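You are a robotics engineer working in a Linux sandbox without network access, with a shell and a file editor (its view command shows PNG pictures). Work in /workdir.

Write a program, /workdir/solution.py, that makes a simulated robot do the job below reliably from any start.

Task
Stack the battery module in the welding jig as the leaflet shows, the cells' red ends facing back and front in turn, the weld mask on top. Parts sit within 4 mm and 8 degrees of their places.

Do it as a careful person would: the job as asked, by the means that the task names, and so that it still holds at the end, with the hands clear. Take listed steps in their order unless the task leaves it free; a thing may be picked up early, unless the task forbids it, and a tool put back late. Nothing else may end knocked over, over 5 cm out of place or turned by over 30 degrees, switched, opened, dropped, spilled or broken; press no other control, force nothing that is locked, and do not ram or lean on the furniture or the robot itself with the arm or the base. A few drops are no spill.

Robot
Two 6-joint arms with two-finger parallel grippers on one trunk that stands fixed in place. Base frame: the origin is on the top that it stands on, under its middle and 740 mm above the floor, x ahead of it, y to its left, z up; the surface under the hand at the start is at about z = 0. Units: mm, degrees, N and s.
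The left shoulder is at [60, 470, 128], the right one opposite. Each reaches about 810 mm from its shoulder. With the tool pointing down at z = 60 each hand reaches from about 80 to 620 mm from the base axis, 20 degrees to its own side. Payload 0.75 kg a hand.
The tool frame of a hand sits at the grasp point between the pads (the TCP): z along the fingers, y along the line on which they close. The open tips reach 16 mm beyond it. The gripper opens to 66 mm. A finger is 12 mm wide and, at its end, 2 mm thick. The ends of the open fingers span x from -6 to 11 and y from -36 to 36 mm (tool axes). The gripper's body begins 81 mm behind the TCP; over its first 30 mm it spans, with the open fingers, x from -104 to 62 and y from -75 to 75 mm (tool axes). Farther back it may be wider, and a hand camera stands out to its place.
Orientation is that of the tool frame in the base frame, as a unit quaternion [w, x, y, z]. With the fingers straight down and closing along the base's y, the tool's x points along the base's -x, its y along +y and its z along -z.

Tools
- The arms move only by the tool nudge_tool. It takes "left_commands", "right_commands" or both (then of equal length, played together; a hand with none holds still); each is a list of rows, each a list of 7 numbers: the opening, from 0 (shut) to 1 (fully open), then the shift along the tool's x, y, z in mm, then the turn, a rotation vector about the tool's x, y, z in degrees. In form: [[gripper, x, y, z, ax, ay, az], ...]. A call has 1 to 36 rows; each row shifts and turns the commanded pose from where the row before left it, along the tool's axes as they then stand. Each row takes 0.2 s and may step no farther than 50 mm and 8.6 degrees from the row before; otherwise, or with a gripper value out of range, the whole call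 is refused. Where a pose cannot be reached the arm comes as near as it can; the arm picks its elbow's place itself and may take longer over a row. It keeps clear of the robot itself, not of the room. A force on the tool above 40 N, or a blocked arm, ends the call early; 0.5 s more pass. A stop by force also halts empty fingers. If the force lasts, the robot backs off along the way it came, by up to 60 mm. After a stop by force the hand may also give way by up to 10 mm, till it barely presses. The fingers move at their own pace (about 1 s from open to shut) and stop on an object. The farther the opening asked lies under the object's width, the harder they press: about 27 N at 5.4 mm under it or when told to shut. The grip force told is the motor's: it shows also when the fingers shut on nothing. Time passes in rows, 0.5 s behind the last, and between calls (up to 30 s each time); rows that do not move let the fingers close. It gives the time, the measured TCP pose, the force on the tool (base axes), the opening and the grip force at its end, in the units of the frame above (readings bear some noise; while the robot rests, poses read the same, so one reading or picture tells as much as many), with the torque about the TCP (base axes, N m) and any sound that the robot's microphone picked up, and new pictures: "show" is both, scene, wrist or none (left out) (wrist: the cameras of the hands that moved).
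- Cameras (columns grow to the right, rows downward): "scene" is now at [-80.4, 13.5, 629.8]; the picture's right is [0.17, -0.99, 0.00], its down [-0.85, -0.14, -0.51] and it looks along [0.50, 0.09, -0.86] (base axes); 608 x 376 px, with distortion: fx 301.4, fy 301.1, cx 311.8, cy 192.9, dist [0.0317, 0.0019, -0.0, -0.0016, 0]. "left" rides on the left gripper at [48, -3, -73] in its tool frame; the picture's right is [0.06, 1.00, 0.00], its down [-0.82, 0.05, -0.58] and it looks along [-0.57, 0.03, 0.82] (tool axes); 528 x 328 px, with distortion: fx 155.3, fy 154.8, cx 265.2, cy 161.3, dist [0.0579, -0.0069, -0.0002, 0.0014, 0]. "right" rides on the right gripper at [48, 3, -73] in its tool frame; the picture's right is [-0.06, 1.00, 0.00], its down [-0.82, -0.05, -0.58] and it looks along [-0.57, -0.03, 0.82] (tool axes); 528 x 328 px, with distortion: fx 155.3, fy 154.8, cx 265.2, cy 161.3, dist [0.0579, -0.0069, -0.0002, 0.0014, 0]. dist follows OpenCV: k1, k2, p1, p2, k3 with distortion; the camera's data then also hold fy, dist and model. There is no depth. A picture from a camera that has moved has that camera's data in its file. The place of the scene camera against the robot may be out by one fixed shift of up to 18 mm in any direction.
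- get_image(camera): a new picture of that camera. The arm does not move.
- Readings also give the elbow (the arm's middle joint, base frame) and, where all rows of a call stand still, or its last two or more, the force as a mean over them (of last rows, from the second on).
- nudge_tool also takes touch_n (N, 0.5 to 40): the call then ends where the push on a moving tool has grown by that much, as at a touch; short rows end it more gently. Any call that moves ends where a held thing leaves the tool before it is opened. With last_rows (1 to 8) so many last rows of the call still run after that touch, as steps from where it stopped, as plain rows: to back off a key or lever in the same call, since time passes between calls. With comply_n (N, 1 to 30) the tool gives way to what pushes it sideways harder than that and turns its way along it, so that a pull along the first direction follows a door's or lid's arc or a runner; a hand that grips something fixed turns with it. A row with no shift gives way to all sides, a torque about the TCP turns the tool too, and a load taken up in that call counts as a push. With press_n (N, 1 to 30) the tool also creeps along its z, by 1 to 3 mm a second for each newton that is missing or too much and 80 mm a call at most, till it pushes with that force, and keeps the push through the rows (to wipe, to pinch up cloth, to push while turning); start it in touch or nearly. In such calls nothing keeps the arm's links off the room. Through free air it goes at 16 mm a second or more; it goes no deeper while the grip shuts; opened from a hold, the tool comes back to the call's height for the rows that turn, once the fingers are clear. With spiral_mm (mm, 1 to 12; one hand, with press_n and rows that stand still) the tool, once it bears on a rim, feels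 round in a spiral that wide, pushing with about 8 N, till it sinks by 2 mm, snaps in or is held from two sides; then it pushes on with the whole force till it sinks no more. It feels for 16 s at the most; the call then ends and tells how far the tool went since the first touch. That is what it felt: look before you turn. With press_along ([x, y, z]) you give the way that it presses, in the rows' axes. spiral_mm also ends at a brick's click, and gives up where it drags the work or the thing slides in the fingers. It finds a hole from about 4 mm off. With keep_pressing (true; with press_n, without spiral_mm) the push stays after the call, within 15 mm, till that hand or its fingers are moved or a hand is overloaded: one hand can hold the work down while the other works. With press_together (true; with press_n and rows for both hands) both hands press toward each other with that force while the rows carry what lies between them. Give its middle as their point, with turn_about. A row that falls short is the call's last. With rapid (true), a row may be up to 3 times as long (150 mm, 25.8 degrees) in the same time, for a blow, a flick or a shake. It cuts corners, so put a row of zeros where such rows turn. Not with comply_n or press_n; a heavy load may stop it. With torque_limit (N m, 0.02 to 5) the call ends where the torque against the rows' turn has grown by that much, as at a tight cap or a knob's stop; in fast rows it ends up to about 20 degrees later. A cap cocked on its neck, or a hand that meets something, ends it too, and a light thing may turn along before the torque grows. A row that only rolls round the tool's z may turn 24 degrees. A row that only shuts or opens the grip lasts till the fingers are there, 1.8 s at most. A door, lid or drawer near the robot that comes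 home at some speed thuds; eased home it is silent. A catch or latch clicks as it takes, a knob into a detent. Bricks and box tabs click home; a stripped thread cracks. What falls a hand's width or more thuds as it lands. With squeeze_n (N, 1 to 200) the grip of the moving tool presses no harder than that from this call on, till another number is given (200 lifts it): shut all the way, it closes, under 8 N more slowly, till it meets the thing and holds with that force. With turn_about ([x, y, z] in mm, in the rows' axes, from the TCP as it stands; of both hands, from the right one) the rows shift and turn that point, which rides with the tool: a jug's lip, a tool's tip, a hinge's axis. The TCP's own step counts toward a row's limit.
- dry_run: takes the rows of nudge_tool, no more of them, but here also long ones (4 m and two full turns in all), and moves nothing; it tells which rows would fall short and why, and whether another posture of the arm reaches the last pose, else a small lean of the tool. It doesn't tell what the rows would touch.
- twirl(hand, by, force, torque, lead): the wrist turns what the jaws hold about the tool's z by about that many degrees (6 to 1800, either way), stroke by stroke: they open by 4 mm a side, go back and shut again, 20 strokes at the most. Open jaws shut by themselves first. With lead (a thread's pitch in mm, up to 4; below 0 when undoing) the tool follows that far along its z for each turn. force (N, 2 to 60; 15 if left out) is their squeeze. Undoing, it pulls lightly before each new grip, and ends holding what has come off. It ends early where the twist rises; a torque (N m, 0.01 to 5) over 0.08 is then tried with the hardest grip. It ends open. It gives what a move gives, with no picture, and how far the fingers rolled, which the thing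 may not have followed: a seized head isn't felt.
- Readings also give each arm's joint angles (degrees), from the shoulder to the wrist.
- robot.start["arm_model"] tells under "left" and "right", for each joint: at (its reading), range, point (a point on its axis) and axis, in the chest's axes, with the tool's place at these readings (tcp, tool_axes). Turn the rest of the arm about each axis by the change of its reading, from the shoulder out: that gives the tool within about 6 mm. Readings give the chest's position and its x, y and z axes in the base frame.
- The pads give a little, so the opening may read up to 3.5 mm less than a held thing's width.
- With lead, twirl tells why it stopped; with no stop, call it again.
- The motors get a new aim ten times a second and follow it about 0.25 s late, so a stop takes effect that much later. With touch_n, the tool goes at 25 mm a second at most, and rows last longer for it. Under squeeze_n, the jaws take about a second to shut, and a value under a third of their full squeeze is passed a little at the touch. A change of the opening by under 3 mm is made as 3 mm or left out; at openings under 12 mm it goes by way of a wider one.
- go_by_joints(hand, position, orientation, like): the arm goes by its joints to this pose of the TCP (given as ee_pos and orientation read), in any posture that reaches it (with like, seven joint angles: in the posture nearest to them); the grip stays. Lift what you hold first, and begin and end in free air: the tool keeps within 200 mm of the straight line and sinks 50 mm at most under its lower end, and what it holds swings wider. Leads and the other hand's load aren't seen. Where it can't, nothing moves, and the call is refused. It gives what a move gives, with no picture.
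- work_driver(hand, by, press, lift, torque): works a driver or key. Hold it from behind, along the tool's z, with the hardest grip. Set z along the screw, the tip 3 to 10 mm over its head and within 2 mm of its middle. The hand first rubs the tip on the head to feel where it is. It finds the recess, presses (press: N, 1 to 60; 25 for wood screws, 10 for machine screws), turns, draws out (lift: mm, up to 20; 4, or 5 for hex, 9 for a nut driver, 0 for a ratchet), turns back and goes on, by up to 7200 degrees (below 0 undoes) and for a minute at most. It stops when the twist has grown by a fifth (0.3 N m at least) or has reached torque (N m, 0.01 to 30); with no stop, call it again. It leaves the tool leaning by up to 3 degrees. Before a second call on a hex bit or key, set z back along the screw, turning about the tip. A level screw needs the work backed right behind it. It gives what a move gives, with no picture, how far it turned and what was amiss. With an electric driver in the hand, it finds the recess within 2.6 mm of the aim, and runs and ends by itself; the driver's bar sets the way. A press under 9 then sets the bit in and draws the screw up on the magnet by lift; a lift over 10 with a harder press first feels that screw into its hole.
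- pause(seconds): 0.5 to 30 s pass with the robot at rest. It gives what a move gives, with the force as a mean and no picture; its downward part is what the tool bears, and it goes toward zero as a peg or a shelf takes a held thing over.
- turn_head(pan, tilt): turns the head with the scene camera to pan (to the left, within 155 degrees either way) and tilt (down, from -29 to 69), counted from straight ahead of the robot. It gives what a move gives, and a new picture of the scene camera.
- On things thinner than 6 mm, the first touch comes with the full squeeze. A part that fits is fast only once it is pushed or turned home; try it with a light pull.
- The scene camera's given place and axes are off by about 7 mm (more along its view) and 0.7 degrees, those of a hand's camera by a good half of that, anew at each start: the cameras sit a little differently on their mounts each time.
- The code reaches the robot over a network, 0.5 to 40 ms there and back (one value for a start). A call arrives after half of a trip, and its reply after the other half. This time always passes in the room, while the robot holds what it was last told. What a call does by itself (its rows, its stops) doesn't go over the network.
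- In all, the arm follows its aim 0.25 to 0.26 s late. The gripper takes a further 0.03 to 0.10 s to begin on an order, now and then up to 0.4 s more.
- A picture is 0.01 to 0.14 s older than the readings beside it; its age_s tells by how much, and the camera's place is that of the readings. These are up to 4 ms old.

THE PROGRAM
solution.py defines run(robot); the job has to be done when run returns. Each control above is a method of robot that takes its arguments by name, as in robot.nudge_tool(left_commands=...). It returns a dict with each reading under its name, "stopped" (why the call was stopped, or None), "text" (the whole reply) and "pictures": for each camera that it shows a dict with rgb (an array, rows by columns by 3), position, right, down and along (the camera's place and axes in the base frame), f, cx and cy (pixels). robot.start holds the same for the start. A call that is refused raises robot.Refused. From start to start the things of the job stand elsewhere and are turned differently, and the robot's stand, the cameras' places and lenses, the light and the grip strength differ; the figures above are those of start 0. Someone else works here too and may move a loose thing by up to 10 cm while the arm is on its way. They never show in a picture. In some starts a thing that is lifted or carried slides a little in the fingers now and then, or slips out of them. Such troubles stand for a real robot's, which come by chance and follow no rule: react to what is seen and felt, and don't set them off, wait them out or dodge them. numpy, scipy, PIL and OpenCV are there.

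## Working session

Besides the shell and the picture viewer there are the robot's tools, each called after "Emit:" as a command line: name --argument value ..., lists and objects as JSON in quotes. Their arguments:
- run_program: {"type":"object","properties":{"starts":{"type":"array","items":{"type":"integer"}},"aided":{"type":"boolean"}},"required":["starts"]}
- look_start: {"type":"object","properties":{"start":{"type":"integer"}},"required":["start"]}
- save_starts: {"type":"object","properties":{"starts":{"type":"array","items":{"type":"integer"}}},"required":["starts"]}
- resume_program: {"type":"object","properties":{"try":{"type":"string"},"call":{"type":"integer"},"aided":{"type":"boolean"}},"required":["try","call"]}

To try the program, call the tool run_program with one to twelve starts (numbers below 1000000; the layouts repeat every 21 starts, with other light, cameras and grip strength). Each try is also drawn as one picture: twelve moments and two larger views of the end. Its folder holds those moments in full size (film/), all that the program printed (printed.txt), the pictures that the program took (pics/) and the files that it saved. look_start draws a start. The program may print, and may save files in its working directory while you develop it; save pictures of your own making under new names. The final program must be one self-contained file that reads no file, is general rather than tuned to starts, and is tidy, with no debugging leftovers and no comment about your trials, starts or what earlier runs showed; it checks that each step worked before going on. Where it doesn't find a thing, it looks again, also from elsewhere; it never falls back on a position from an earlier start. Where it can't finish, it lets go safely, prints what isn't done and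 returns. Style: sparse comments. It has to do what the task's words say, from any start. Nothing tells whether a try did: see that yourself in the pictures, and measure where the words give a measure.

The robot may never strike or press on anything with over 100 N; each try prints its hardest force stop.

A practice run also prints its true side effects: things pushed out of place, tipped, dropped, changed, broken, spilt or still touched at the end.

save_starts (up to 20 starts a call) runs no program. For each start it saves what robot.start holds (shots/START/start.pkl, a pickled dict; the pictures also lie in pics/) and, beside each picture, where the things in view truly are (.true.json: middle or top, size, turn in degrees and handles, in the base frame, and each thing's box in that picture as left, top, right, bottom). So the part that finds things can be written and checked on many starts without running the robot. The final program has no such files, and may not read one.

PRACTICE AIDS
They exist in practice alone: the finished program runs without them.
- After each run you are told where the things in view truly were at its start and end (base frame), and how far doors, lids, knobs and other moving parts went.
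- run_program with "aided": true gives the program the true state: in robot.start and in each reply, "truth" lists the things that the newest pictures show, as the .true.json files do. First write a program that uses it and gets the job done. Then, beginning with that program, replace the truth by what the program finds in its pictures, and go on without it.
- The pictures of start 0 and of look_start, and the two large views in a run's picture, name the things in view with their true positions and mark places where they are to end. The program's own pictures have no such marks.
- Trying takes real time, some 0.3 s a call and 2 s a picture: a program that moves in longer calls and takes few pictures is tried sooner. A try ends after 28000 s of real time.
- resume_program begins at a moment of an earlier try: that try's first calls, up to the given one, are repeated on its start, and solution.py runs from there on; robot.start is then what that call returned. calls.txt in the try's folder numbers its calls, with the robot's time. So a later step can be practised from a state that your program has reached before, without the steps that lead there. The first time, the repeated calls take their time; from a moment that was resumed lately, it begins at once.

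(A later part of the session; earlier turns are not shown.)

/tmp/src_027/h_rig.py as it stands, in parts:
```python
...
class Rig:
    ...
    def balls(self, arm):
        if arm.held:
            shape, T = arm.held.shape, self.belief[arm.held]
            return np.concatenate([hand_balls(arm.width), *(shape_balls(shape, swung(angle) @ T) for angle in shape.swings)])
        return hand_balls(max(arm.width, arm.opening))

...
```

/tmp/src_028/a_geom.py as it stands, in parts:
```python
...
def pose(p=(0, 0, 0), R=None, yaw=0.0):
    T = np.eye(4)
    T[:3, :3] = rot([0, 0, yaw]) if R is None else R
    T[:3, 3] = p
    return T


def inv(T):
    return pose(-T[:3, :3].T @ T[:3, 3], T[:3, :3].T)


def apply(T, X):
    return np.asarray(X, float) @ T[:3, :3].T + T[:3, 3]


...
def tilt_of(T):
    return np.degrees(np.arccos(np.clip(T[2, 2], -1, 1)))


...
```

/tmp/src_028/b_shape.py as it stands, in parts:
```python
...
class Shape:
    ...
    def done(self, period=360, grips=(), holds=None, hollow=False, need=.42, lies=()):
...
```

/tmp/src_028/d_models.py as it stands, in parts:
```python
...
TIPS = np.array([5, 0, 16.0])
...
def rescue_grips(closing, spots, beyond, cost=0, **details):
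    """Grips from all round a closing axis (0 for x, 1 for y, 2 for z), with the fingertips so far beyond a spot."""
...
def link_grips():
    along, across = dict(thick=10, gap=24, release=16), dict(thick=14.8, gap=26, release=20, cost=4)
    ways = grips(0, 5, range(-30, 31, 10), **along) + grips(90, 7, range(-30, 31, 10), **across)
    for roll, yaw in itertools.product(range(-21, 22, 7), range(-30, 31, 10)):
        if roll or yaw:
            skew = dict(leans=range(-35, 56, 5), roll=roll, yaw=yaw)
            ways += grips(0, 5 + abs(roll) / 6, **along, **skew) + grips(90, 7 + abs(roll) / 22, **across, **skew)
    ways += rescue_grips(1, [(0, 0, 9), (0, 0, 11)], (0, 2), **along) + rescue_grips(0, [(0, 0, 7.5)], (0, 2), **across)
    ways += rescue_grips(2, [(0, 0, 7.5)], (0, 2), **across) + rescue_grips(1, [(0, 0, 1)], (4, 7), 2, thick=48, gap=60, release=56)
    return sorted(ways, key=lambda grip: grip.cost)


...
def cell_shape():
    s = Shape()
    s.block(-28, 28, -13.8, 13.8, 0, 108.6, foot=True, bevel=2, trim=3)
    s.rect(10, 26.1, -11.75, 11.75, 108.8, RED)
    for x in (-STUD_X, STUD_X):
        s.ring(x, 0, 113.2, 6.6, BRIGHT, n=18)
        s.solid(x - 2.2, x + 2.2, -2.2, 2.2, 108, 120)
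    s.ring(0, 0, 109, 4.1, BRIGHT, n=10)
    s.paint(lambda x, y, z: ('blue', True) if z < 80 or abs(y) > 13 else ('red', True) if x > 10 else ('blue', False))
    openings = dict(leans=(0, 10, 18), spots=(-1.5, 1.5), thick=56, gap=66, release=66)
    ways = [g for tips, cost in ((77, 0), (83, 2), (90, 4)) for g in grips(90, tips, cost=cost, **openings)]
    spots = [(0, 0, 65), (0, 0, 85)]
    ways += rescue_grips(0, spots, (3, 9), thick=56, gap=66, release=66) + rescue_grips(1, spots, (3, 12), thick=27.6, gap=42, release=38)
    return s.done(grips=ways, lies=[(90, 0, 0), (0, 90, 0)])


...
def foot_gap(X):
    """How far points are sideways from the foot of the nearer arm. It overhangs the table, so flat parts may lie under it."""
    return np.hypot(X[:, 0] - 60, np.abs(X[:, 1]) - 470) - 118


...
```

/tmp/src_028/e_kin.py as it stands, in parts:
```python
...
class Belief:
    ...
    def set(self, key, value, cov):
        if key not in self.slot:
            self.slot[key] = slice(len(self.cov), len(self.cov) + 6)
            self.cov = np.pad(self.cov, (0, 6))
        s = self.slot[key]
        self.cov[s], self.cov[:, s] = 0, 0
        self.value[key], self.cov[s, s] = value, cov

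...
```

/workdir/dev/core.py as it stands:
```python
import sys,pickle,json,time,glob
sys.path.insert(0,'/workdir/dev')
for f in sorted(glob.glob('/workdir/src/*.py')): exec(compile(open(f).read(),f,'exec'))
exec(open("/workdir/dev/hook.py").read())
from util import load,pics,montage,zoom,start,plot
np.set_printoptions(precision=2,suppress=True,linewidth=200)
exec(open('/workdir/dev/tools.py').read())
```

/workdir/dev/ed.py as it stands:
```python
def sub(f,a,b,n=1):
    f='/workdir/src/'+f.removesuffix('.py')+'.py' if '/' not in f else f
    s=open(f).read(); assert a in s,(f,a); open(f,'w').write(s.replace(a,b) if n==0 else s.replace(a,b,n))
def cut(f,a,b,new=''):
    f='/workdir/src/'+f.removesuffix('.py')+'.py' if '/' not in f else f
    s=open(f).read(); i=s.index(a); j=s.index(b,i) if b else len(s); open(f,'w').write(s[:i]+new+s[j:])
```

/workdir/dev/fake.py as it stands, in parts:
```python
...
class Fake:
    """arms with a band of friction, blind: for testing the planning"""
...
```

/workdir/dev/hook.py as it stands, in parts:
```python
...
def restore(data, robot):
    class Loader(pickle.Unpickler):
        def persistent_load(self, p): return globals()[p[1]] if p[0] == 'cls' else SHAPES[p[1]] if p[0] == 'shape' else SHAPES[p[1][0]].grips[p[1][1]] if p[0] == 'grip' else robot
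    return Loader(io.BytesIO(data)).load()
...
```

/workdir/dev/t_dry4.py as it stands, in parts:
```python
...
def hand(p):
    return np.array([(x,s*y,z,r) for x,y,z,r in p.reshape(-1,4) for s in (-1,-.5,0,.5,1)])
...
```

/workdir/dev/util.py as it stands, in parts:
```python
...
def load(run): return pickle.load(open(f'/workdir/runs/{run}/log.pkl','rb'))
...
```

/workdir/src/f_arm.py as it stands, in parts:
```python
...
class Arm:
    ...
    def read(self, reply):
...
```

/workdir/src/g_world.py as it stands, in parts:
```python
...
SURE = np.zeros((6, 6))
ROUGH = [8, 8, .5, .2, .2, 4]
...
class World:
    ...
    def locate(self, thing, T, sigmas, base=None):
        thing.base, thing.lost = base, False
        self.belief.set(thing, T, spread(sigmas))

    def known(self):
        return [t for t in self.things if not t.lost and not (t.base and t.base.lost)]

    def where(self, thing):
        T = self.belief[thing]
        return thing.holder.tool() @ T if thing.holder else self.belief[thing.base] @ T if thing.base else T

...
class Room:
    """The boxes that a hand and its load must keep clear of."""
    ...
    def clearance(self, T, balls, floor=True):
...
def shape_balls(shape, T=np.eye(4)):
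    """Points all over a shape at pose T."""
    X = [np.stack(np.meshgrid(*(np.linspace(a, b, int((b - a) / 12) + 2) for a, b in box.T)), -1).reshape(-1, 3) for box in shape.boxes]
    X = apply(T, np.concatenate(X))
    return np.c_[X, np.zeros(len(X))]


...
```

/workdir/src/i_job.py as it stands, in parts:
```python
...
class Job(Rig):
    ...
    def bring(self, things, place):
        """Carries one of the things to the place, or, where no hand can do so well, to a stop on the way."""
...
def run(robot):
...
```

View /workdir/pics/a.png

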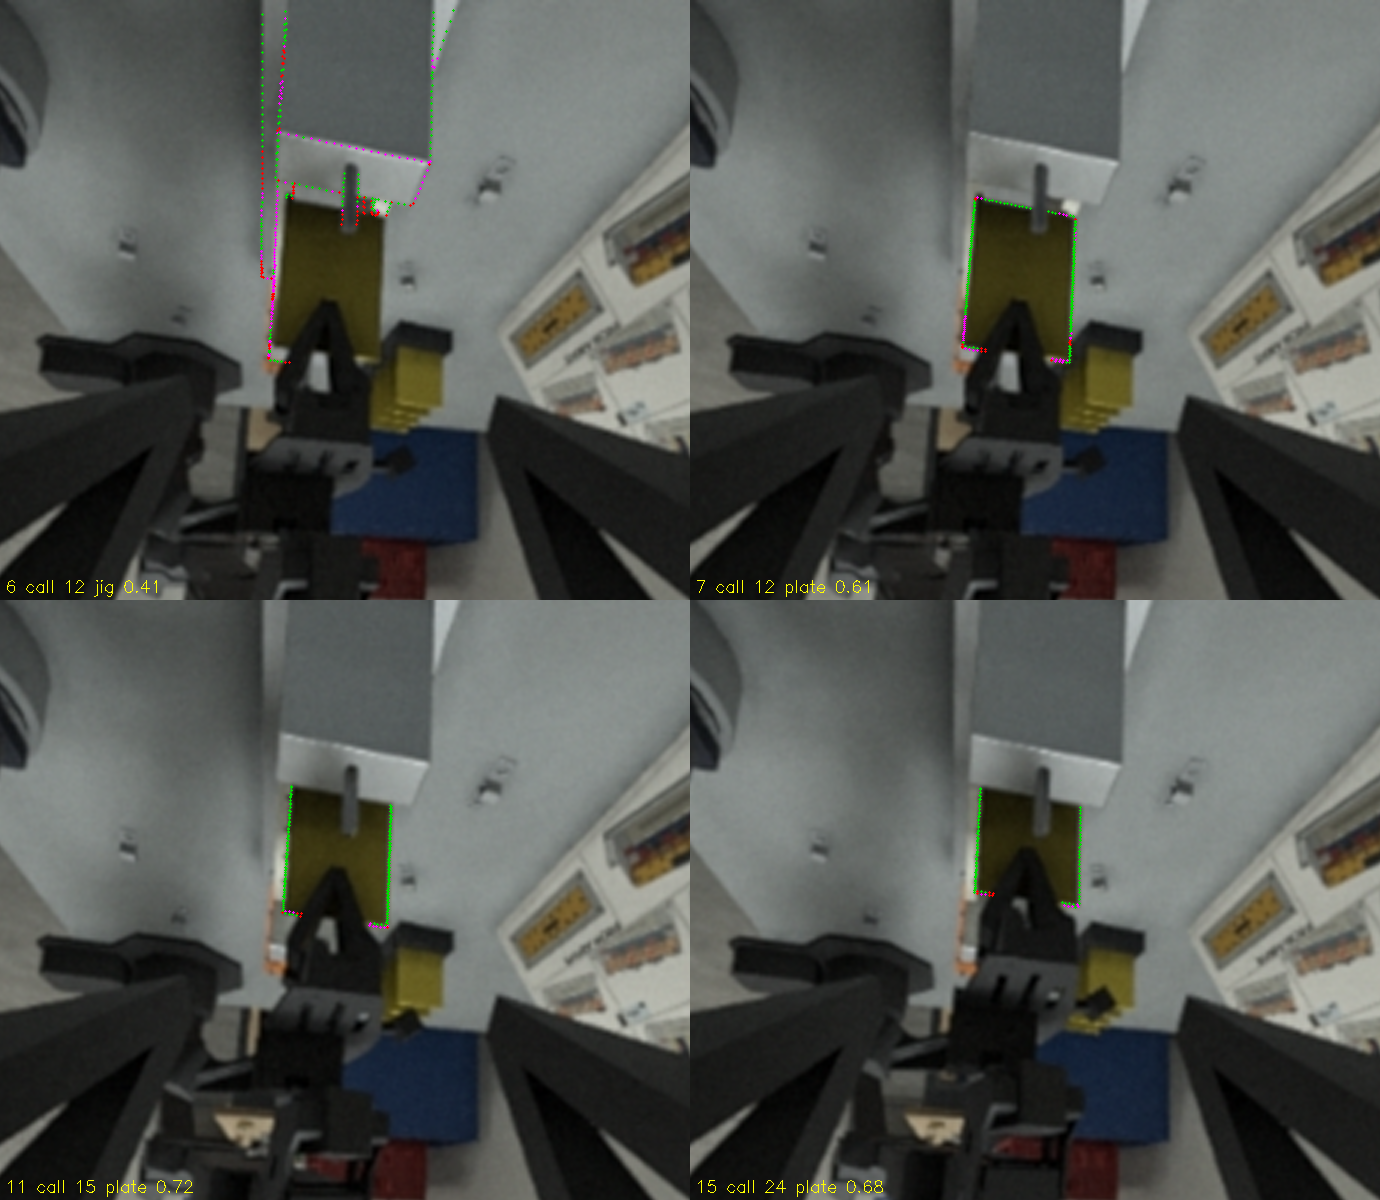

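```bash
cd /workdir; W=130 bash dev/n.sh 030_start56 49 80 'jig|rack' | cut -c1-130; cat dev/n.sh; cd dev; cat > t_q.py <<'EOF'
from core import *
L=load(sys.argv[1]);a0,a1=map(int,sys.argv[2:4])
for a in L['arms']:
    if a0<=a['call']<=a1: print(a['call'],a['hand'][0],'q',a['q'],'cmd-q',a['command']-a['q'],'side',a['side'].astype(int),'band',a['band'][[0,1,5]],apply(a['tool'],TIPS))
EOF
python t_q.py 030_start56 48 78
```

```text
49 fit 32 plate held 0.71 97 [0. -0.2 -0.2 -0. -0.1 -0.] chi 0.73
49 fit 33 plate held 0.62 128 [-0.1 -0.1 0.1 -0. 0.3 0.] chi 1.00
49 try 0 [1.1 -1.3 -5. -0.4 0.2 -0.2]
50 try 1 [0.9 0.2 1.5 0.3 -0.4 0.2]
51 try 2 [-1.3 -0.3 0.5 -0.2 -0.1 0.4]
52 try 3 [1.3 1.8 1.1 0.3 -0.5 0.4]
53 try 4 [0. -0.4 -1.5 -0.3 -0.1 0.4]
54 try 5 [0.4 0.1 -1.7 -0.1 -0.2 0.5]
55 try 0 [0.3 -0.4 1.6 0.1 -0.1 -0.1]
56 try 1 [-1.5 -0.4 -0.9 -0.3 -0. -0.3]
57 try 2 [-0.8 1. 0.2 0.2 -0.2 -0.3]
58 try 3 [0. -0.3 1.3 -0.1 -0. -0.5]
59 try 4 [1. -1.1 -1.9 -0.1 -0.1 -0.6]
60 try 5 [1.3 2.1 2.8 0.5 -0.5 -0.4]
61 peck False [-1.6 -2. -3. -0.8 0.2 -0.4]
62 entry 58.60 0 -0.12 -0.06 [-1.3 -3.6 -0. -1.1 0.1 -0.5]
65 shifted plate left 0.68 0.75 [0.6 -0.2 -0. -0. -0.5 -0.] [np.float64(0.06507214140995643)] 0.42
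65 fit 36 plate held 0.75 75 [-0. -0.2 -0.1 -0. 0. -0.1] chi 0.32
65 fit 37 plate held 0.62 129 [0.3 -0.1 0.1 -0.2 0.4 0.1] chi 1.81
65 try 0 [-0.5 1.5 -4.9 0. -0. 0.1]
66 try 1 [-0.8 -0.7 0.5 -0.2 0.3 0.]
67 try 2 [-0.5 1.1 1.9 0.5 0.1 -0.1]
68 try 3 [-0.4 1. 1.5 0.5 0.1 -0.2]
69 try 4 [-1.7 -2.2 -2.2 -0.5 0.6 -0.2]
70 try 5 [0.9 1.3 1.5 0.3 0.1 -0.3]
71 try 0 [0.2 -0.9 -2.6 -0.1 0.2 -0.3]
72 try 1 [0.4 0.1 1.4 0.1 0.1 -0.1]
73 try 2 [-0.3 -0.9 -1.2 -0.3 0.3 -0.2]
74 try 3 [0.7 1.6 3.3 0.5 -0. -0.2]
75 try 4 [0.2 1.6 1.4 0.5 0. -0.2]
76 try 5 [-1.1 -2.6 -2.7 -0.5 0.4 -0.2]
77 peck False [-0.6 -0.1 -0.2 -0.1 0.3 -0.2]
80 shifted plate left 0.72 0.77 [0.5 -0.2 0.2 -0. -0.6 -0.] [np.float64(-0.21244285215813363)] 0.51
80 fit 40 plate held 0.77 64 [-0.1 -0.2 -0.1 -0. 0.2 -0.] chi 0.37
80 fit 41 plate held 0.62 126 [0.1 0.4 0.7 0.1 0.4 -0.] chi 1.98
80 entry 58.60 1 -7.20 -7.05 [-0.8 0.8 -0. 0.5 0.2 -0.1]
# n.sh run from to [exclude-regex]
awk -v a=${2:-0} -v b=${3:-99999} '$1+0>=a && $1+0<=b && $1 ~ /^[0-9]+$/' /workdir/runs/$1/notes.txt | grep -vE "${4:- try |  fit }" | sed -E 's/  +/ /g; s/\[ /[/g; s/ \]/]/g' | cut -c1-${W:-130}
48 r q [68.61 32.35 54.96 -1.18 92.   70.11] cmd-q [-0.51 -0.35 -0.2   0.23  0.39  0.14] side [-1 -1  1  1 -1  1] band [0.25 0.78 0.25] [246.6    3.39 152.14]
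49 l q [ 47.54 -26.53 109.63  24.55  61.84 -40.6 ] cmd-q [-0.7  -0.06  0.26  2.21  0.31 -1.2 ] side [ 1 -1  1  1 -1 -1] band [0.27 0.75 0.28] [228.52 169.65 303.07]
50 r q [68.39 33.01 55.09 -0.94 92.01 70.22] cmd-q [-0.2   0.4   0.55 -0.14 -0.44  0.14] side [-1  1  1  1 -1  1] band [0.25 0.78 0.25] [247.7    2.72 145.44]
51 r q [68.22 32.68 55.47 -1.01 91.46 70.27] cmd-q [-0.09  0.48  0.41 -0.07 -0.13  0.1 ] side [-1  1  1  1 -1  1] band [0.25 0.72 0.25] [249.56   2.64 146.4 ]
52 r q [68.3  32.66 55.61 -0.83 91.92 70.35] cmd-q [ 0.42  0.47  0.24 -0.25 -0.29  0.01] side [1 1 1 1 1 1] band [0.25 0.72 0.25] [247.45   1.14 145.86]
53 r q [68.32 32.37 55.61 -0.94 91.48 70.42] cmd-q [ 0.36  0.75 -0.29 -0.14 -0.18 -0.06] side [ 1  1 -1  1 -1  1] band [0.25 0.72 0.25] [248.25   2.49 148.4 ]
54 r q [68.32 32.51 55.33 -0.91 91.84 70.47] cmd-q [ 0.36  0.79 -0.13 -0.17 -0.26 -0.11] side [ 1  1 -1  1  1  1] band [0.25 0.72 0.25] [248.02   2.23 148.61]
55 r q [68.44 32.87 55.35 -1.1  91.65 70.01] cmd-q [ 0.24  0.53  0.31  0.02 -0.34 -0.49] side [ 1  1  1  1 -1 -1] band [0.25 0.72 0.25] [247.97   3.04 145.3 ]
56 r q [68.21 32.5  55.49 -1.03 91.43 69.62] cmd-q [-0.07  0.86  0.13  0.02  0.15  0.15] side [-1  1  1  1 -1 -1] band [0.25 0.72 0.23] [249.68   2.53 147.78]
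57 r q [68.23 32.83 55.15 -1.02 92.01 69.63] cmd-q [ 0.46  0.63  0.02  0.02 -0.1   0.14] side [ 1  1 -1  1  1 -1] band [0.22 0.72 0.23] [249.22   1.8  146.72]
58 r q [68.43 32.62 55.73 -1.13 91.32 69.63] cmd-q [0.34 0.72 0.04 0.13 0.18 0.14] side [ 1  1  1  1 -1 -1] band [0.24 0.72 0.23] [248.1    2.76 145.58]
59 r q [68.5  32.74 54.9  -1.01 92.01 69.58] cmd-q [ 0.28  0.62  0.24  0.01 -0.11  0.19] side [ 1  1 -1  1  1 -1] band [0.24 0.72 0.23] [247.26   3.44 148.8 ]
60 r q [68.34 32.86 55.59 -0.93 91.94 69.59] cmd-q [-0.15  0.43  0.33 -0.08 -0.45  0.18] side [-1  1  1  1 -1 -1] band [0.24 0.72 0.23] [247.46   1.13 144.16]
61 r q [68.27 32.28 55.46 -1.02 91.2  69.52] cmd-q [-0.11  0.86 -0.06  0.01  0.09  0.26] side [-1  1 -1  1 -1 -1] band [0.23 0.72 0.23] [249.53   3.52 149.96]
62 r q [68.24 32.19 56.7  -0.78 89.76 69.44] cmd-q [-0.08  1.35  0.62 -0.23  0.03  0.33] side [-1  1  1  1 -1 -1] band [0.23 0.72 0.23] [249.33   4.68 144.28]
63 r q [68.26 32.25 55.19 -1.01 92.16 70.09] cmd-q [ 0.4  -0.28 -0.72 -0.25  0.29  0.23] side [ 1 -1 -1 -1  1  1] band [0.23 0.72 0.23] [248.53   1.09 151.59]
64 r q [68.27 32.28 55.11 -1.01 92.22 70.1 ] cmd-q [ 0.39 -0.31 -0.63 -0.25  0.23  0.23] side [ 1 -1 -1 -1  1  1] band [0.23 0.72 0.23] [248.53   1.19 151.79]
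65 l q [ 47.77 -26.68 109.85  24.52  61.71 -40.57] cmd-q [-0.93  0.08  0.05  2.23  0.44 -1.24] side [ 1 -1  1  1 -1 -1] band [0.27 0.75 0.28] [227.09 169.51 302.79]
66 r q [68.46 32.3  56.11 -1.23 90.82 70.13] cmd-q [ 0.15  0.95 -0.29  0.12  0.54  0.2 ] side [ 1  1  1 -1 -1  1] band [0.23 0.72 0.23] [248.38   3.05 146.26]
67 r q [68.45 32.86 55.43 -1.3  91.72 70.07] cmd-q [ 0.2   0.56 -0.36  0.18  0.24  0.27] side [ 1  1 -1 -1  1  1] band [0.23 0.75 0.23] [248.42   2.26 144.9 ]
68 r q [68.46 32.88 55.32 -1.3  91.81 69.97] cmd-q [ 0.25  0.32  0.27  0.18 -0.19  0.36] side [ 1  1  1 -1 -1  1] band [0.23 0.75 0.23] [248.32   2.34 145.3 ]
69 r q [68.51 32.32 55.55 -1.38 91.01 70.02] cmd-q [0.27 0.64 0.23 0.27 0.35 0.31] side [ 1  1  1 -1 -1  1] band [0.23 0.75 0.23] [248.96   4.18 149.02]
70 r q [68.56 32.37 56.18 -1.26 91.24 69.97] cmd-q [ 0.27  0.74 -0.36  0.14  0.6   0.36] side [ 1  1  1 -1  1  1] band [0.23 0.75 0.23] [246.92   1.71 145.29]
71 r q [68.55 32.54 55.12 -1.2  91.76 69.9 ] cmd-q [ 0.28  0.7  -0.11  0.09  0.23  0.43] side [ 1  1 -1 -1  1  1] band [0.23 0.75 0.23] [247.55   3.46 149.38]
72 r q [68.52 32.58 55.8  -1.19 91.31 70.08] cmd-q [-0.25  0.71  0.01 -0.11  0.06  0.06] side [-1  1  1 -1 -1  1] band [0.23 0.75 0.23] [247.52   2.75 145.4 ]
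73 r q [68.51 32.26 55.85 -1.21 91.07 70.02] cmd-q [-0.25  1.   -0.58 -0.09  0.56  0.11] side [-1  1 -1 -1  1  1] band [0.23 0.75 0.23] [247.88   3.24 147.96]
74 r q [68.49 32.69 55.98 -1.2  91.4  70.01] cmd-q [-0.23  0.76 -0.88 -0.11  0.49  0.13] side [-1  1 -1 -1  1  1] band [0.23 0.75 0.23] [247.38   1.77 143.52]
75 r q [68.47 32.7  55.61 -1.25 91.72 69.98] cmd-q [-0.21  0.65 -0.77 -0.06  0.21  0.15] side [-1  1 -1 -1  1  1] band [0.23 0.75 0.23] [247.79   1.75 145.41]
76 r q [68.48 32.56 55.06 -1.19 91.41 69.99] cmd-q [-0.18  0.67 -0.22 -0.11  0.17  0.15] side [-1  1 -1 -1 -1  1] band [0.23 0.75 0.23] [248.7    4.66 149.46]
77 r q [68.46 32.38 55.84 -1.25 91.19 69.98] cmd-q [-0.17  0.84 -0.22 -0.05  0.42  0.16] side [-1  1  1 -1 -1  1] band [0.23 0.75 0.23] [248.26   2.69 146.97]
78 r q [68.44 32.75 56.78 -1.15 90.28 69.91] cmd-q [-0.15  0.77 -0.02 -0.15  0.18  0.22] side [-1  1  1 -1 -1  1] band [0.23 0.75 0.23] [248.13   2.87 138.81]
```

```bash
cd /workdir/dev; cat fake.py; cat t_one.py; cat t_plan.py; grep -n "def stand_shape" -B2 -A22 ../src/d_models.py; grep -n "def foot_gap" -A8 ../src/*.py
```

```text
from core import *
class Fake:
    """arms with a band of friction, blind: for testing the planning"""
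    class Refused(Exception): pass
    def __init__(s,i):
        s.start=start(i);s.d={k:v for k,v in s.start.items()};s.n=0
        s.ch={h:Chain(s.start['arm_model'][h],np.array(s.start['chest position'],float)) for h in('left','right')}
        s.q={h:np.array(s.start[h+'_joint angles'])[JOINTS] for h in s.ch};s.c=dict(s.q);s.rows=0;s.thick=0
    def nudge_tool(s,show=None,**k):
        for h in s.ch:
            for r in k.get(h+'_commands',[]):
                assert norm(r[1:4])<=50 and norm(r[4:])<=8.6,r
                c=s.ch[h].solve(s.ch[h].fk(s.c[h])@twist(np.array(r[1:])),s.c[h]);assert c is not None
                s.c[h]=c;q=s.q[h]=np.clip(s.q[h],c-BAND,c+BAND)
                T=s.ch[h].fk(q);x,y,z,w=Rotation.from_matrix(T[:3,:3]).as_quat();s.rows+=1
                s.d.update({h+'_ee_pos':T[:3,3],h+'_orientation':[w,x,y,z],h+'_joint angles':np.insert(q,2,0),h+'_gripper_width':max(r[0]*66,s.thick)})
        s.n+=1
        return dict(s.d,stopped=None,pictures={})
    def dry_run(s,**k):
        s.dry=getattr(s,'dry',0)+1;bad=[]
        for h in s.ch:
            c=s.c[h];T=s.ch[h].fk(c)
            for n,r in enumerate(k.get(h+'_commands',[])):
                T=T@twist(np.array(r[1:]));q=s.ch[h].ik(T)
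                if q is None or q[2]>151 or s.body.clearance(T,WIDE_HAND,False)<14: bad.append(str(n+1))
        return dict(text='left hand would fall short: row '+', '.join(bad)+' (row 1' if bad else 'fine')
    def turn_head(s,**k): return dict(s.d)
import t_plan
from t_plan import *
job=one(int(sys.argv[1]));w=job.world
for t in w.known():
    if t.kind in LINKS and not t.done:
        T=w.where(t)
        ways=sorted(job.takes(t,T)+job.takes(t,T,True),key=lambda w:w[0])
        print(t.kind,untwist(T)[[0,1,5]],len(ways),[f"{c:.0f}{a.hand[0]}/{g.lean:.0f}/{g.thick}/{g.skew:.0f}" for c,a,g in ways[:8]])
        job.squeeze=lambda *a:0
        ways=sorted(job.takes(t,T)+job.takes(t,T,True),key=lambda w:w[0])
        print(' no squeeze',len(ways),[f"{c:.0f}{a.hand[0]}/{g.lean:.0f}/{g.thick}/{g.skew:.0f}" for c,a,g in ways[:8]])
from fake import *
def truth(i):
    out=[]
    for c in('scene','left','right'):
        for t in json.load(open(f'/workdir/shots/{i}/pics/000_{c}.true.json'))['things']:
            if t['centre'] not in [o['centre'] for o in out]: out.append(t)
    return out
import core
core.checkpoint=lambda job:None
def one(i):
    NOTES.clear();r=Fake(i);job=Job(r);w=job.world;r.body=job.body;r.dry=0
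    real=World.see
    World.see=lambda self,view,thing,*a,**k: real(self,view,thing,*a,**k) if isinstance(view.source,Head) else True
    World.see_held=World.see_either=lambda *a:True;World.turn_round=lambda *a:False
    Arm.look=lambda self:type('V',(),dict(source=self))()
    def search(things,near=None,limit=None):
        for t in truth(i):
            k={'cell link':'link','black end lug':'black link','red end lug':'red link'}.get(t['name'])
            th=next((x for x in things if x.lost and x.kind==k),None)
            if th: w.locate(th,pose([*t['centre'][:2],0],yaw=t['yaw']+90),ROUGH)
    job.search=search
    oc=job.pick;op=job.put;out=[]
    def pick(arm,th,g):
        r.thick=g.thick;out.append(f"{th.kind[:2]}{arm.hand[0]}0/{g.lean:.0f}{'x' if g.thick==14.8 else ''}{'s' if g.skew else ''}");oc(arm,th,g)
    def put(arm,p,turn=0):
        if p is not job.todo[0][1]: out[-1]='*'+out[-1]
        op(arm,p,turn)
    job.pick=pick;job.put=put;t=time.time();ob=job.fill
    def recover(tr): raise tr
    job.recover=recover;job.search=lambda things,near=None,limit=None:search(things) if len(things)>1 else None
    def fill(k,p):
        try: ob(k,p)
        except Trouble as e:
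            if 'was found' in str(e): return
            if 'no hand' in str(e): out.append('!!'+k);return
            raise
    job.fill=fill
    try: job.work()
    except Trouble as e: out.append(str(e));traceback.print_exc(limit=-3)
    World.see=real
    print(i,untwist(job.belief[job.jig])[:2].round(),' '.join(o for o in out if not re.match(r'(pl|ce|li|ca|ma)[lr]\d/0',o)),[re.sub(r' +',' ',n) for n in NOTES if ' draw ' in n],'calls',r.n,'dry',r.dry,int(time.time()-t),'s',flush=True)
    return job
import re
if __name__=='__main__':
    for i in map(int,sys.argv[1:]): one(i)
233-
234-
235:def stand_shape():
236-    s = Shape()
237-    drums = [(0, 0, 49, 38), (0, 0, 32, 100)] + [(60, y, r, z) for y in (-470, 470) for r, z in ((110, 12), (66, 80), (50, 160))]
238-    for x, y, r, z in drums:
239-        for a, b in ((r, .42 * r), (.42 * r, r), (.76 * r, .76 * r)):
240-            s.solid(x - a, x + a, y - b, y + b, 0, z)
241-    for z in range(100, 500, 80):
242-        s.solid(-.2 * z - 10, 36 - .2 * z, -18, 18, z, z + 80)
243-    for y in (-470, 470):
244-        s.solid(-150, 60, y - 55, y + 55, 0, 80)
245-    return s.done()
246-
247-
248-def foot_gap(X):
249-    """How far points are sideways from the foot of the nearer arm. It overhangs the table, so flat parts may lie under it."""
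250-    return np.hypot(X[:, 0] - 60, np.abs(X[:, 1]) - 470) - 118
251-
252-
253-SHAPES = {'jig': jig_shape(), 'plate': plate_shape(), 'cell': cell_shape(), 'carrier': carrier_shape(), 'mask': mask_shape(),
254-          'link': link_shape(), 'black link': link_shape('dark'), 'red link': link_shape('red'),
255-          'tray': tray_shape(), 'rack': rack_shape(), 'leaflet': leaflet_shape(), 'table': table_shape(), 'stand': stand_shape()}
../src/d_models.py:248:def foot_gap(X):
../src/d_models.py-249-    """How far points are sideways from the foot of the nearer arm. It overhangs the table, so flat parts may lie under it."""
../src/d_models.py-250-    return np.hypot(X[:, 0] - 60, np.abs(X[:, 1]) - 470) - 118
../src/d_models.py-251-
../src/d_models.py-252-
../src/d_models.py-253-SHAPES = {'jig': jig_shape(), 'plate': plate_shape(), 'cell': cell_shape(), 'carrier': carrier_shape(), 'mask': mask_shape(),
../src/d_models.py-254-          'link': link_shape(), 'black link': link_shape('dark'), 'red link': link_shape('red'),
../src/d_models.py-255-          'tray': tray_shape(), 'rack': rack_shape(), 'leaflet': leaflet_shape(), 'table': table_shape(), 'stand': stand_shape()}
```

```bash
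cd /workdir/dev; cat > t_mc.py <<'EOF'
from fake import *
import core,fake
def getjob(run,left):
    L=load(run);fake.start=lambda i:L['start'];r=Fake(0)
    for c,s in L['states'].items():
        job=restore(s,r)
        if len(job.todo)==left: break
    else: return None
    r.body=job.body;r.dry=0;job.tested={}
    for a in job.arms: r.q[a.hand]=a.q.copy();r.c[a.hand]=np.array(a.command);a.parked=True
    return job
def sim(job,t,place,log):
    w=job.world
    def pick(arm,th,g):
        log.append(f'{arm.hand[0]}{g.lean:.0f}/{g.thick:.0f}{"s" if g.skew else ""}')
        job.belief.set(th,inv(g.T),SURE);th.holder,th.base,arm.held,arm.grip=arm,None,th,g
    def put(arm,p,turn=0):
        th=arm.held;th.holder=arm.held=None;th.place=p;w.locate(th,p.T@pose(yaw=turn),ROUGH,p.base);log.append('J' if p is place else f'({p.T[0,3]:.0f},{p.T[1,3]:.0f},t{tilt_of(p.T):.0f})')
    job.pick,job.put=pick,put
    for k in range(6):
        try: job.bring([t],place)
        except Trouble as e: log.append('!'+str(e)[:12]);return False
        if t.place is place: return True
    return False
def drop(job,t,rng,rests):
    w=job.world;a=w.where(t)[:2,3];b=job.belief[job.jig][:2,3];room=Room(w,[t]);balls=shape_balls(t.shape)
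    while True:
        p=a+(b-a)*rng.uniform(0,1)+rng.normal(size=2)*70
        R=pose(yaw=rng.uniform(0,360))@rests[rng.integers(len(rests))]
        T=pose([*(p-apply(R,t.shape.middle)[:2]),0])@R
        if room.clearance(T,balls,floor=False)>2 and p[0]>-20 and foot_gap(apply(T,balls[:,:3])).min()>-5: return T
if __name__=='__main__':
    kind=sys.argv[1];n=int(sys.argv[2]);seed=int(sys.argv[3]);only=[int(x) for x in sys.argv[4:]]
    runs=['028_start%d'%i for i in(43,49,69,72,54,68,60,61,57)];ok=0
    for i in only or range(n):
        rng=np.random.default_rng(seed*1000+i);run=runs[i%len(runs)]
        job=getjob(run,int(rng.integers(*{'cell':(10,16),'link':(4,9)}[kind])));w=job.world
        t=next((t for t in w.known() if t.kind==kind and not t.done),None)
        if not t: continue
        T=drop(job,t,rng,t.shape.rests[kind=='cell':]);w.locate(t,T,ROUGH);t.handled=True
        log=[];t0=time.time();res=sim(job,t,job.todo[0][1],log);ok+=res
        print(i,run[9:],apply(T,t.shape.middle).round(),T[:3,2].round(1),'OK' if res else 'FAIL',' '.join(log),'dry',job.robot.dry,f'{time.time()-t0:.0f}s',flush=True)
    print(ok)
EOF
(timeout 550 python t_mc.py cell 40 0 > /tmp/mc_cell.txt 2>&1 &  timeout 550 python t_mc.py link 40 0 > /tmp/mc_link.txt 2>&1; wait); cat /tmp/mc_cell.txt /tmp/mc_link.txt | sed -E 's/  +/ /g' | cut -c1-150; sed -n 1,98p ../src/b_shape.py | grep -n "def done" -A32
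```

```text
0 43 [363. 68. 28.] [ 1. -0.2 0. ] OK l90/28 (340,60,t90) r60/28 (320,0,t0) l0/56 J dry 4 8s
1 49 [ 64. -58. 28.] [-1. -0.3 0. ] FAIL !no hand can dry 2 0s
2 69 [363. 85. 28.] [ 0.9 -0.4 0. ] OK l90/28 (100,60,t0) l0/56 J dry 46 4s
3 72 [253. 178. 28.] [-0. -1. 0.] OK l105/28 (258,-42,t90) l45/28 (300,0,t0) l0/56 J dry 5 6s
4 54 [370. 12. 28.] [ 0.2 -1. 0. ] OK r30/28 (120,0,t0) r0/56 J dry 47 3s
5 68 [130. 36. 28.] [-1. 0. 0.] FAIL !no hand can dry 69 5s
6 60 [ 24. 116. 28.] [-0.5 -0.9 0. ] OK l105/28 (260,-40,t90) r45/28 (260,60,t0) l0/56 J dry 34 7s
7 61 [337. -11. 28.] [ 0.3 -1. 0. ] OK r60/28 (100,-60,t0) l0/56 J dry 63 4s
8 57 [228. 168. 28.] [0.8 0.6 0. ] OK l75/28 (440,-60,t90) r120/28 (142,-38,t90) r30/28 (120,-20,t0) r0/56 J dry 291 22s
9 43 [341. 33. 14.] [-0.9 -0.5 0. ] OK l105/56 (340,60,t90) r60/56 (340,0,t0) r10/56 J dry 0 5s
10 49 [ 83. 166. 28.] [-0.4 0.9 0. ] OK l75/28 (120,40,t0) l0/56 J dry 80 5s
11 69 [418. 46. 14.] [ 0.8 -0.6 0. ] OK l90/56 (100,80,t0) r10/56 J dry 49 4s
12 72 [73. 81. 28.] [ 0.1 -1. 0. ] FAIL !no hand can dry 0 0s
13 54 [415. 62. 28.] [ 1. -0.1 0. ] OK l90/28 (120,40,t0) l0/56 J dry 39 3s
14 68 [363. 103. 28.] [-0.6 -0.8 0. ] OK l105/28 (18,118,t90) l45/28 (60,160,t0) l18/56 J dry 61 9s
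15 60 [316. 72. 28.] [ 0.9 -0.4 0. ] OK l60/28 (260,0,t0) l0/56 J dry 9 4s
16 61 [252. 148. 28.] [ 1. -0.1 0. ] FAIL !no hand can dry 96 7s
17 57 [145. -33. 14.] [-0.1 -1. 0. ] FAIL !no hand can dry 0 0s
18 43 [310. 40. 28.] [0.7 0.7 0. ] OK l90/28 (340,60,t90) r60/28 (320,0,t0) l0/56 J dry 1 7s
19 49 [128. 122. 28.] [0.3 0.9 0. ] OK l90/28 (100,60,t0) l0/56 J dry 58 4s
20 69 [131. 175. 28.] [-0.3 -1. 0. ] OK l60/28 (100,60,t0) l0/56 J dry 80 4s
21 72 [258. 155. 28.] [0.3 1. 0. ] OK l75/28 (258,-42,t90) l45/28 (300,0,t0) l0/56 J dry 8 7s
22 54 [432. 0. 28.] [-0.2 -1. 0. ] OK r30/28 (120,0,t0) r0/56 J dry 47 3s
23 68 [333. 92. 28.] [-0.2 -1. 0. ] FAIL !no hand can dry 0 0s
24 60 [301. 132. 14.] [1. 0.1 0. ] FAIL !no hand can dry 0 4s
25 61 [347. 78. 28.] [ 0.5 -0.9 0. ] OK r30/28 (120,0,t0) r0/56 J dry 45 3s
26 57 [249. 189. 28.] [-0.4 0.9 0. ] OK l75/28 (440,-60,t90) r120/28 (142,-38,t90) r30/28 (120,-20,t0) l0/56 J dry 367 27s
27 43 [396. 1. 28.] [ 0.9 -0.4 0. ] OK l105/28 (320,-60,t90) l45/28 (320,0,t0) r0/56 J dry 0 5s
28 49 [335. 148. 28.] [0.2 1. 0. ] OK l60/28 (120,40,t0) l0/56 J dry 36 3s
29 69 [114. 123. 28.] [ 0.7 -0.7 0. ] OK l90/28 (0,140,t90) l60/28 (100,60,t0) l0/56 J dry 445 22s
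30 72 [228. 176. 28.] [-0.8 0.6 0. ] OK l60/28 (300,0,t0) r0/56 J dry 16 3s
31 54 [372. 16. 14.] [ 1. -0.2 0. ] OK l90/56 (120,60,t0) r10/56 J dry 90 5s
32 68 [363. 60. 28.] [ 0.5 -0.9 0. ] OK r30/28 (120,0,t0) l0/56 J dry 49 4s
33 60 [263. 122. 14.] [ 0.1 -1. 0. ] OK l60/56 (260,40,t0) l0/56 J dry 9 3s
34 61 [350. -4. 28.] [0.3 1. 0. ] OK l30/28 (120,0,t0) r0/56 J dry 45 3s
35 57 [332. 101. 28.] [ 0.5 -0.9 0. ] OK r30/28 (120,-20,t0) r0/56 J dry 36 3s
36 43 [340. 52. 14.] [-0.7 -0.7 0. ] OK l105/56 (340,60,t90) r60/56 (340,0,t0) r10/56 J dry 0 4s
37 49 [371. 199. 14.] [-0.6 0.8 0. ] OK l120/56 (122,58,t90) l30/56 (120,0,t0) l0/56 J dry 146 9s
38 69 [429. 91. 28.] [-0.9 -0.5 0. ] OK l60/28 (100,60,t0) r0/56 J dry 46 3s
39 72 [ 87. 226. 28.] [ 0.9 -0.4 0. ] OK l120/28 (258,-42,t90) l45/28 (280,-20,t0) l10/56 J dry 16 6s
33
Traceback (most recent call last):
 File "/workdir/dev/t_mc.py", line 40, in <module>
 T=drop(job,t,rng,t.shape.rests[kind=='cell':]);w.locate(t,T,ROUGH);t.handled=True
 File "/workdir/dev/t_mc.py", line 30, in drop
 T=pose([*(p-apply(R,t.shape.middle)[:2]),0])@R
 ^^^^^^^^^^^^^^
AttributeError: 'Shape' object has no attribute 'middle'
77:    def done(self, period=360, grips=(), holds=None, hollow=False, need=.42, lies=()):
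78-        r = np.array(self.rows, float).reshape(-1, 12)
79-        self.point, self.along, self.out = r[:, :3], r[:, 3:6], r[:, 6:9]
80-        self.kind, self.weight, self.radius = r[:, 9].astype(int), r[:, 10], r[:, 11]
81-        self.boxes = np.array(self.solids, float).reshape(-1, 2, 3)
82-        self.corners = np.stack([self.boxes[:, list(c), [0, 1, 2]] for c in np.ndindex(2, 2, 2)], 1)
83-        x, y, self.top = self.boxes[:, 1].max(0, initial=0)
84-        self.foot = np.array([(a, b, 0) for a in (-x, x) for b in (-y, y)])
85-        self.rests = [np.eye(4), *map(self.resting, lies)]
86-        self.period, self.grips, self.holds, self.hollow, self.need = period, grips, holds, hollow, need
87-        return self
88-
89-
90-def blocked(eye, X, boxes, grow=-0.25):
91-    """Which of the sight lines from eye to X pass through one of the boxes."""
92-    if not len(boxes) or not len(X):
93-        return np.zeros(len(X), bool)
94-    d = X - eye
95-    k = (1 / np.where(np.abs(d) < 1e-6, 1e-6, d))[:, None]
96-    a, b = (boxes[:, 0] - grow - eye) * k, (boxes[:, 1] + grow - eye) * k
97-    near, far = np.minimum(a, b).max(2), np.maximum(a, b).min(2)
98-    return ((near < far) & (far > 0) & (near < 1)).any(1)
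```

```bash
cd /workdir; cat > /tmp/e4.py <<'EOF'
exec(open('/workdir/dev/ed.py').read())
cut('d_models', "    spots = [(0, 0, 65), (0, 0, 85)]", "    return s.done(grips=ways, lies=[(90", '''    wide, narrow = dict(thick=56, gap=66, release=66), dict(thick=27.6, gap=42, release=38)
    for z, cost in ((65, 0), (85, 0), (45, 0), (25, 4), (98, 4)):
        ways += rescue_grips(0, [(0, 0, z)], (3, 9), cost, **wide) + rescue_grips(1, [(0, 0, z)], (-12, 3, 12), cost, **narrow)
''')
sub('/workdir/dev/t_mc.py', "t.shape.middle", "middle(t)", 0)
sub('/workdir/dev/t_mc.py', "def getjob", "def middle(t): return getattr(t.shape,'middle',np.array([0,0,7.]))\ndef getjob")
sub('/workdir/dev/t_mc.py', "    for a in job.arms:", "    for t in job.world.things: t.tried=[]\n    for a in job.arms:")
EOF
python /tmp/e4.py; cd dev; (timeout 550 python t_mc.py cell 40 0 1 5 12 16 17 23 24 > /tmp/mc_cell.txt 2>&1 &  timeout 550 python t_mc.py link 40 0 > /tmp/mc_link.txt 2>&1; wait); cat /tmp/mc_cell.txt /tmp/mc_link.txt | sed -E 's/  +/ /g' | cut -c1-150; grep -n "def link_shape" -A32 ../src/d_models.py
```

```text
1 49 [ 64. -58. 28.] [-1. -0.3 0. ] OK l120/28 (140,60,t90) r30/28 (120,0,t0) l0/56 J dry 236 14s
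5 68 [130. 36. 28.] [-1. 0. 0.] OK l75/28 (38,118,t90) l60/28 (360,60,t0) l0/56 J dry 422 28s
12 72 [73. 81. 28.] [ 0.1 -1. 0. ] FAIL !no hand can dry 0 1s
16 61 [252. 148. 28.] [ 1. -0.1 0. ] OK l60/28 (140,20,t0) r0/56 J dry 31 3s
17 57 [145. -33. 14.] [-0.1 -1. 0. ] FAIL !no hand can dry 0 0s
23 68 [333. 92. 28.] [-0.2 -1. 0. ] OK l90/28 (18,118,t90) l30/28 (120,0,t0) r0/56 J dry 401 24s
24 60 [301. 132. 14.] [1. 0.1 0. ] OK l105/56 (240,80,t90) l60/56 (280,100,t0) l0/56 J dry 14 9s
5
0 43 [ 468. -299. 8.] [ 0. -0. -1.] FAIL r150/48 (320,-0,t180) r165/48 (320,0,t180) r180/48 (320,0,t180) r180/48 (320,0,t180) r180/48 (320,0,t180) r18
1 49 [ 251. -122. 7.] [0. 0. 1.] OK r20/15 (120,-60,t0) l10/10 J dry 59 3s
2 69 [ 288. -569. 7.] [-0.8 -0.6 0. ] OK r45/10 (60,-120,t0) r10/10 J dry 47 5s
3 72 [ 104. -187. 7.] [0. 0. 1.] OK r30/10 J dry 11 0s
4 54 [ 338. -125. 9.] [-0.4 0.4 -0.8] FAIL !no hand can dry 15 2s
5 68 [138. 2. 8.] [-0. 0. -1.] FAIL !no hand can dry 75 12s
6 60 [310. 97. 9.] [ 0.2 -0.5 -0.8] FAIL l165/15 (280,0,t180) r180/48 (260,0,t180) r180/48 (260,0,t180) r180/48 (260,0,t180) r180/48 (260,0,t180) r180
7 61 [ 242. -244. 8.] [ 0. -0. -1.] FAIL r165/48 (140,-80,t180) r150/48 (140,-80,t180) r150/48 (140,-80,t180) r150/48 (140,-80,t180) r150/48 (140,-80,
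8 57 [159. -55. 7.] [ 0.7 -0.7 0. ] FAIL !no hand can dry 212 14s
10 49 [ 146. -145. 9.] [-0. 0.6 -0.8] FAIL r150/15 (80,-80,t180) r165/15 (80,-80,t180) r165/15 (80,-80,t180) r165/15 (80,-80,t180) r165/15 (80,-80,t18
11 69 [ 133. -160. 9.] [-0.2 0.5 -0.8] FAIL !no hand can dry 7 3s
12 72 [ 31. -241. 7.] [ 0.8 -0.6 0. ] OK r90/10 (252,0,t90) l45/10 (300,0,t0) l0/10 J dry 39 8s
13 54 [ 183. -252. 9.] [ 0.2 0.5 -0.8] FAIL r150/15 (140,-80,t180) l150/48 (100,80,t180) l165/48 (100,60,t180) l165/15 (100,60,t180) l165/15 (100,60,t
15 60 [ 40. -143. 8.] [-0. -0. -1.] FAIL r165/48 (260,40,t180) l180/48 (260,40,t180) l180/48 (260,40,t180) l180/48 (260,40,t180) l180/48 (260,40,t180)
16 61 [400. 7. 8.] [-0. -0. -1.] FAIL l135/48 (100,80,t180) l150/48 (100,80,t180) l150/48 (100,80,t180) l150/48 (100,80,t180) l150/48 (100,80,t180) l1
17 57 [181. 22. 7.] [0. 0. 1.] OK r25/10s (100,-60,t0) r20/10 J dry 38 2s
18 43 [ 333. -245. 7.] [ 1. -0.2 0. ] OK r45/10 (340,0,t0) r0/10 J dry 2 2s
19 49 [ 167. -136. 7.] [0. 0. 1.] OK r10/10 J dry 4 0s
20 69 [ 278. -580. 9.] [-0.5 0.2 -0.8] FAIL r150/15 (80,-80,t180) r180/48 (60,100,t180) l150/48 (100,80,t180) l150/48 (100,80,t180) l150/48 (100,80,t1
21 72 [ 415. -376. 8.] [ 0. 0. -1.] FAIL r180/48 (260,0,t180) l180/48 (260,0,t180) l180/48 (260,0,t180) l180/48 (260,0,t180) l180/48 (260,0,t180) l180
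22 54 [ 112. -303. 7.] [-1. 0.3 0. ] OK r45/10 (120,-80,t0) l0/10 J dry 66 5s
24 60 [ 246. -219. 7.] [-0.9 -0.4 0. ] OK r90/10 (252,0,t90) r45/10 (300,0,t0) r0/10 J dry 5 5s
25 61 [ 432. -117. 7.] [0. 0. 1.] OK r0/10 J dry 0 0s
26 57 [151. -29. 7.] [ 0.4 -0.9 0. ] FAIL !no hand can dry 0 0s
166:def link_shape(knob=None):
167-    s = Shape(1.5)
168-    s.solid(-7.4, 7.4, -24, 24, 0, 2)
169-    s.rect(-7.4, 7.4, -24, 24, 1.8, trim=1)
170-    s.rect(-6.8, 6.8, -23.4, 23.4, 0, trim=1)
171-    s.block(-7.4, 7.4, -5, 5, 2, 15, {'dark': DARK, 'red': RED, None: ANY}[knob], trim=1, bevel=.5)
172-    for e in (-1, 1):
173-        s.ring(0, e * PITCH / 2, 1.8, 4.25, hole=True)
174-        s.ring(0, e * PITCH / 2, .2, 4.25, hole=True)
175-    if knob:
176-        s.mark((-5, 5), (-21, -11, 11, 21), 2, 'orange', .7)
177-        s.mark((-3, 3), [0], 12, knob, .5)
178-        s.mark((-22, 22), (-16, 16), 2, 'orange', -.8)
179-        s.mark([0], (-36, 36), 2, 'orange', -.4)
180-    else:
181-        s.mark((-4, 4), (-19, -10, 10, 19), 2, 'busy', .7)
182-        s.mark((-4, 4), [0], 10, 'busy', .3)
183-        s.mark((-26, 26), (-20, 0, 20), 2, 'busy', -.5)
184-        s.mark((-6, 6), (-50, -38, 38, 50), 2, 'busy', -.7)
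185-        s.mark([0], (-10, 0, 10), 4, 'orange', -1)
186-    return s.done(period=180, need=.3, grips=LINK_GRIPS, lies=[(0, 90, 0), (0, 180, 0), (145.6, 0, 0)])
187-
188-
189-def tray_shape():
190-    s = Shape(5)
191-    s.block(-92, 92, -92, 92, 0, 20, DARK, foot=True, bevel=1)
192-    s.mark((-85, 0, 85), (-85, 85), 18, 'dark', .3)
193-    s.mark((-102, 102), (-70, 0, 70), 10, 'dark', -.2)
194-    s.mark((-70, 0, 70), (-102, 102), 10, 'dark', -.2)
195-    for x, y in TRAY_SPOTS:
196-        s.mark((x - 18, x + 18), [y], 45, 'blue', .08)
197-        s.mark((x + 13, x + 23), (y - 9, y + 9), 113, 'red', .1)
198-    return s.done(holds=('cell', TRAY_SPOTS, 5))
```

```bash
cd /workdir; sed -i 's/rescue_grips(1, \[(0, 0, 1)\], (4, 7), 2, thick=48/rescue_grips(1, [(0, 0, 1)], (1, 4, 7), 2, thick=48/' src/d_models.py; for d in runs/02[378]_start*; do awk -v d=$(basename $d) '/ carry /{last=$0; if(want){print d, "   ->", substr($0,1,75); want=0}} /TROUBLE.*not where/{print d, substr(last,1,75); want=1}' $d/notes.txt; done | sed -E 's/  +/ /g'; cd dev; timeout 300 python t_mc.py link 40 0 0 4 6 7 11 15 | sed -E 's/  +/ /g' | cut -c1-170
```

```text
023_start34 658 carry link left 7.69 [ 18. 64.6 125.2 0. 0. 0. ] lean 0.00 10
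023_start34 -> 662 carry link left 8.37 [ 18. 64.6 125.2 0. 0. 0. ] lean 0.00 10
023_start36 844 carry link right 5.61 [ 18. 0. 125.2 0. 0. 0. ] lean 0.00 1
023_start36 -> 850 carry link right 6.98 [ 18. 0. 125.2 0. 0. 0. ] lean 0.00 1
023_start37 952 carry link right 12.85 [100. -20. 0. 0. 0. 0.] lean 20.00 14.80
023_start37 -> 1020 carry link left 9.26 [-18. -32.3 125.2 0. 0. 0. ] lean 30.00 
023_start38 702 carry link right 6.21 [ 18. 64.6 125.2 0. 0. 0. ] lean 0.00 1
023_start38 -> 712 carry link right 6.32 [ 18. 64.6 125.2 0. 0. 0. ] lean 10.00 
023_start38 778 carry link right 8.71 [ 18. -64.6 125.2 0. 0. 0. ] lean 0.00 1
023_start38 -> 790 carry link right 14.85 [100. 0. 0. 0. 0. 0.] lean 30.00 14.80
023_start38 922 carry link right 5.57 [-18. -32.3 125.2 0. 0. 0. ] lean 10.00 
023_start38 -> 934 carry link right 6.31 [-18. -32.3 125.2 0. 0. 0. ] lean 20.00 
027_start31 647 carry carrier right [ 186.3 -303.2 0. 0. 0. 79.9] lean 0.
027_start31 -> 673 carry carrier right [ 192.4 -369.4 0.1 -0.1 -0.1 81.7] lean 10
027_start33 778 carry link right [360. -69.6 -0.3 -0. -0. 112.3] lean 20.00 10 0.
027_start33 -> 788 carry link right [ 395.1 -132.1 -0.3 0. 0. 115.5] lean 0.00 
027_start55 855 carry link left [120.9 0.2 0. 0. 0. 89.6] lean 20.00 10 0.0
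027_start55 -> 894 carry link left [ 60.1 -45.3 0. 0.1 -0. 95.8] lean 15.00 10 10.
028_start43 708 carry link right [ 505.6 -390.2 -0.2 -0.1 -0.1 133.6] lean 0.00 
028_start43 -> 774 carry link right [ 113.6 -358.8 -0.1 0. 0. 68. ] lean 20.00
028_start60 1027 carry red link right [ 146.1 -362.3 -0. 0. 0. 144.9] lean 
028_start60 -> 1054 carry red link right [ 219.9 -390.6 -0. 0.1 0. 144.6] lean 
028_start68 71 carry plate right [ 397.2 -323.3 5.9 0. -0. 0.6] lean 0.00 
028_start68 -> 78 carry plate right [ 391.5 -317.9 6.4 1.3 -0. 0.4] lean 0.00 
0 43 [ 468. -299. 8.] [ 0. -0. -1.] OK r135/48 (340,-8,t90) l45/10 (80,80,t0) l20/10 J dry 10 5s
4 54 [ 338. -125. 9.] [-0.4 0.4 -0.8] FAIL !no hand can dry 15 2s
6 60 [310. 97. 9.] [ 0.2 -0.5 -0.8] OK l165/15 (280,0,t180) r180/48 (260,0,t180) r135/48 (300,-8,t90) l45/10 (300,-20,t0) r0/10 J dry 0 16s
7 61 [ 242. -244. 8.] [ 0. -0. -1.] FAIL r165/48 (140,-80,t180) r150/48 (140,-80,t180) r150/48 (140,-80,t180) r150/48 (140,-80,t180) r150/48 (140,-80,t180) r150/48 (140,-
11 69 [ 133. -160. 9.] [-0.2 0.5 -0.8] FAIL !no hand can dry 7 3s
15 60 [ 40. -143. 8.] [-0. -0. -1.] OK r135/48 (300,72,t90) l45/10 (300,100,t0) l0/10 J dry 4 12s
3
```

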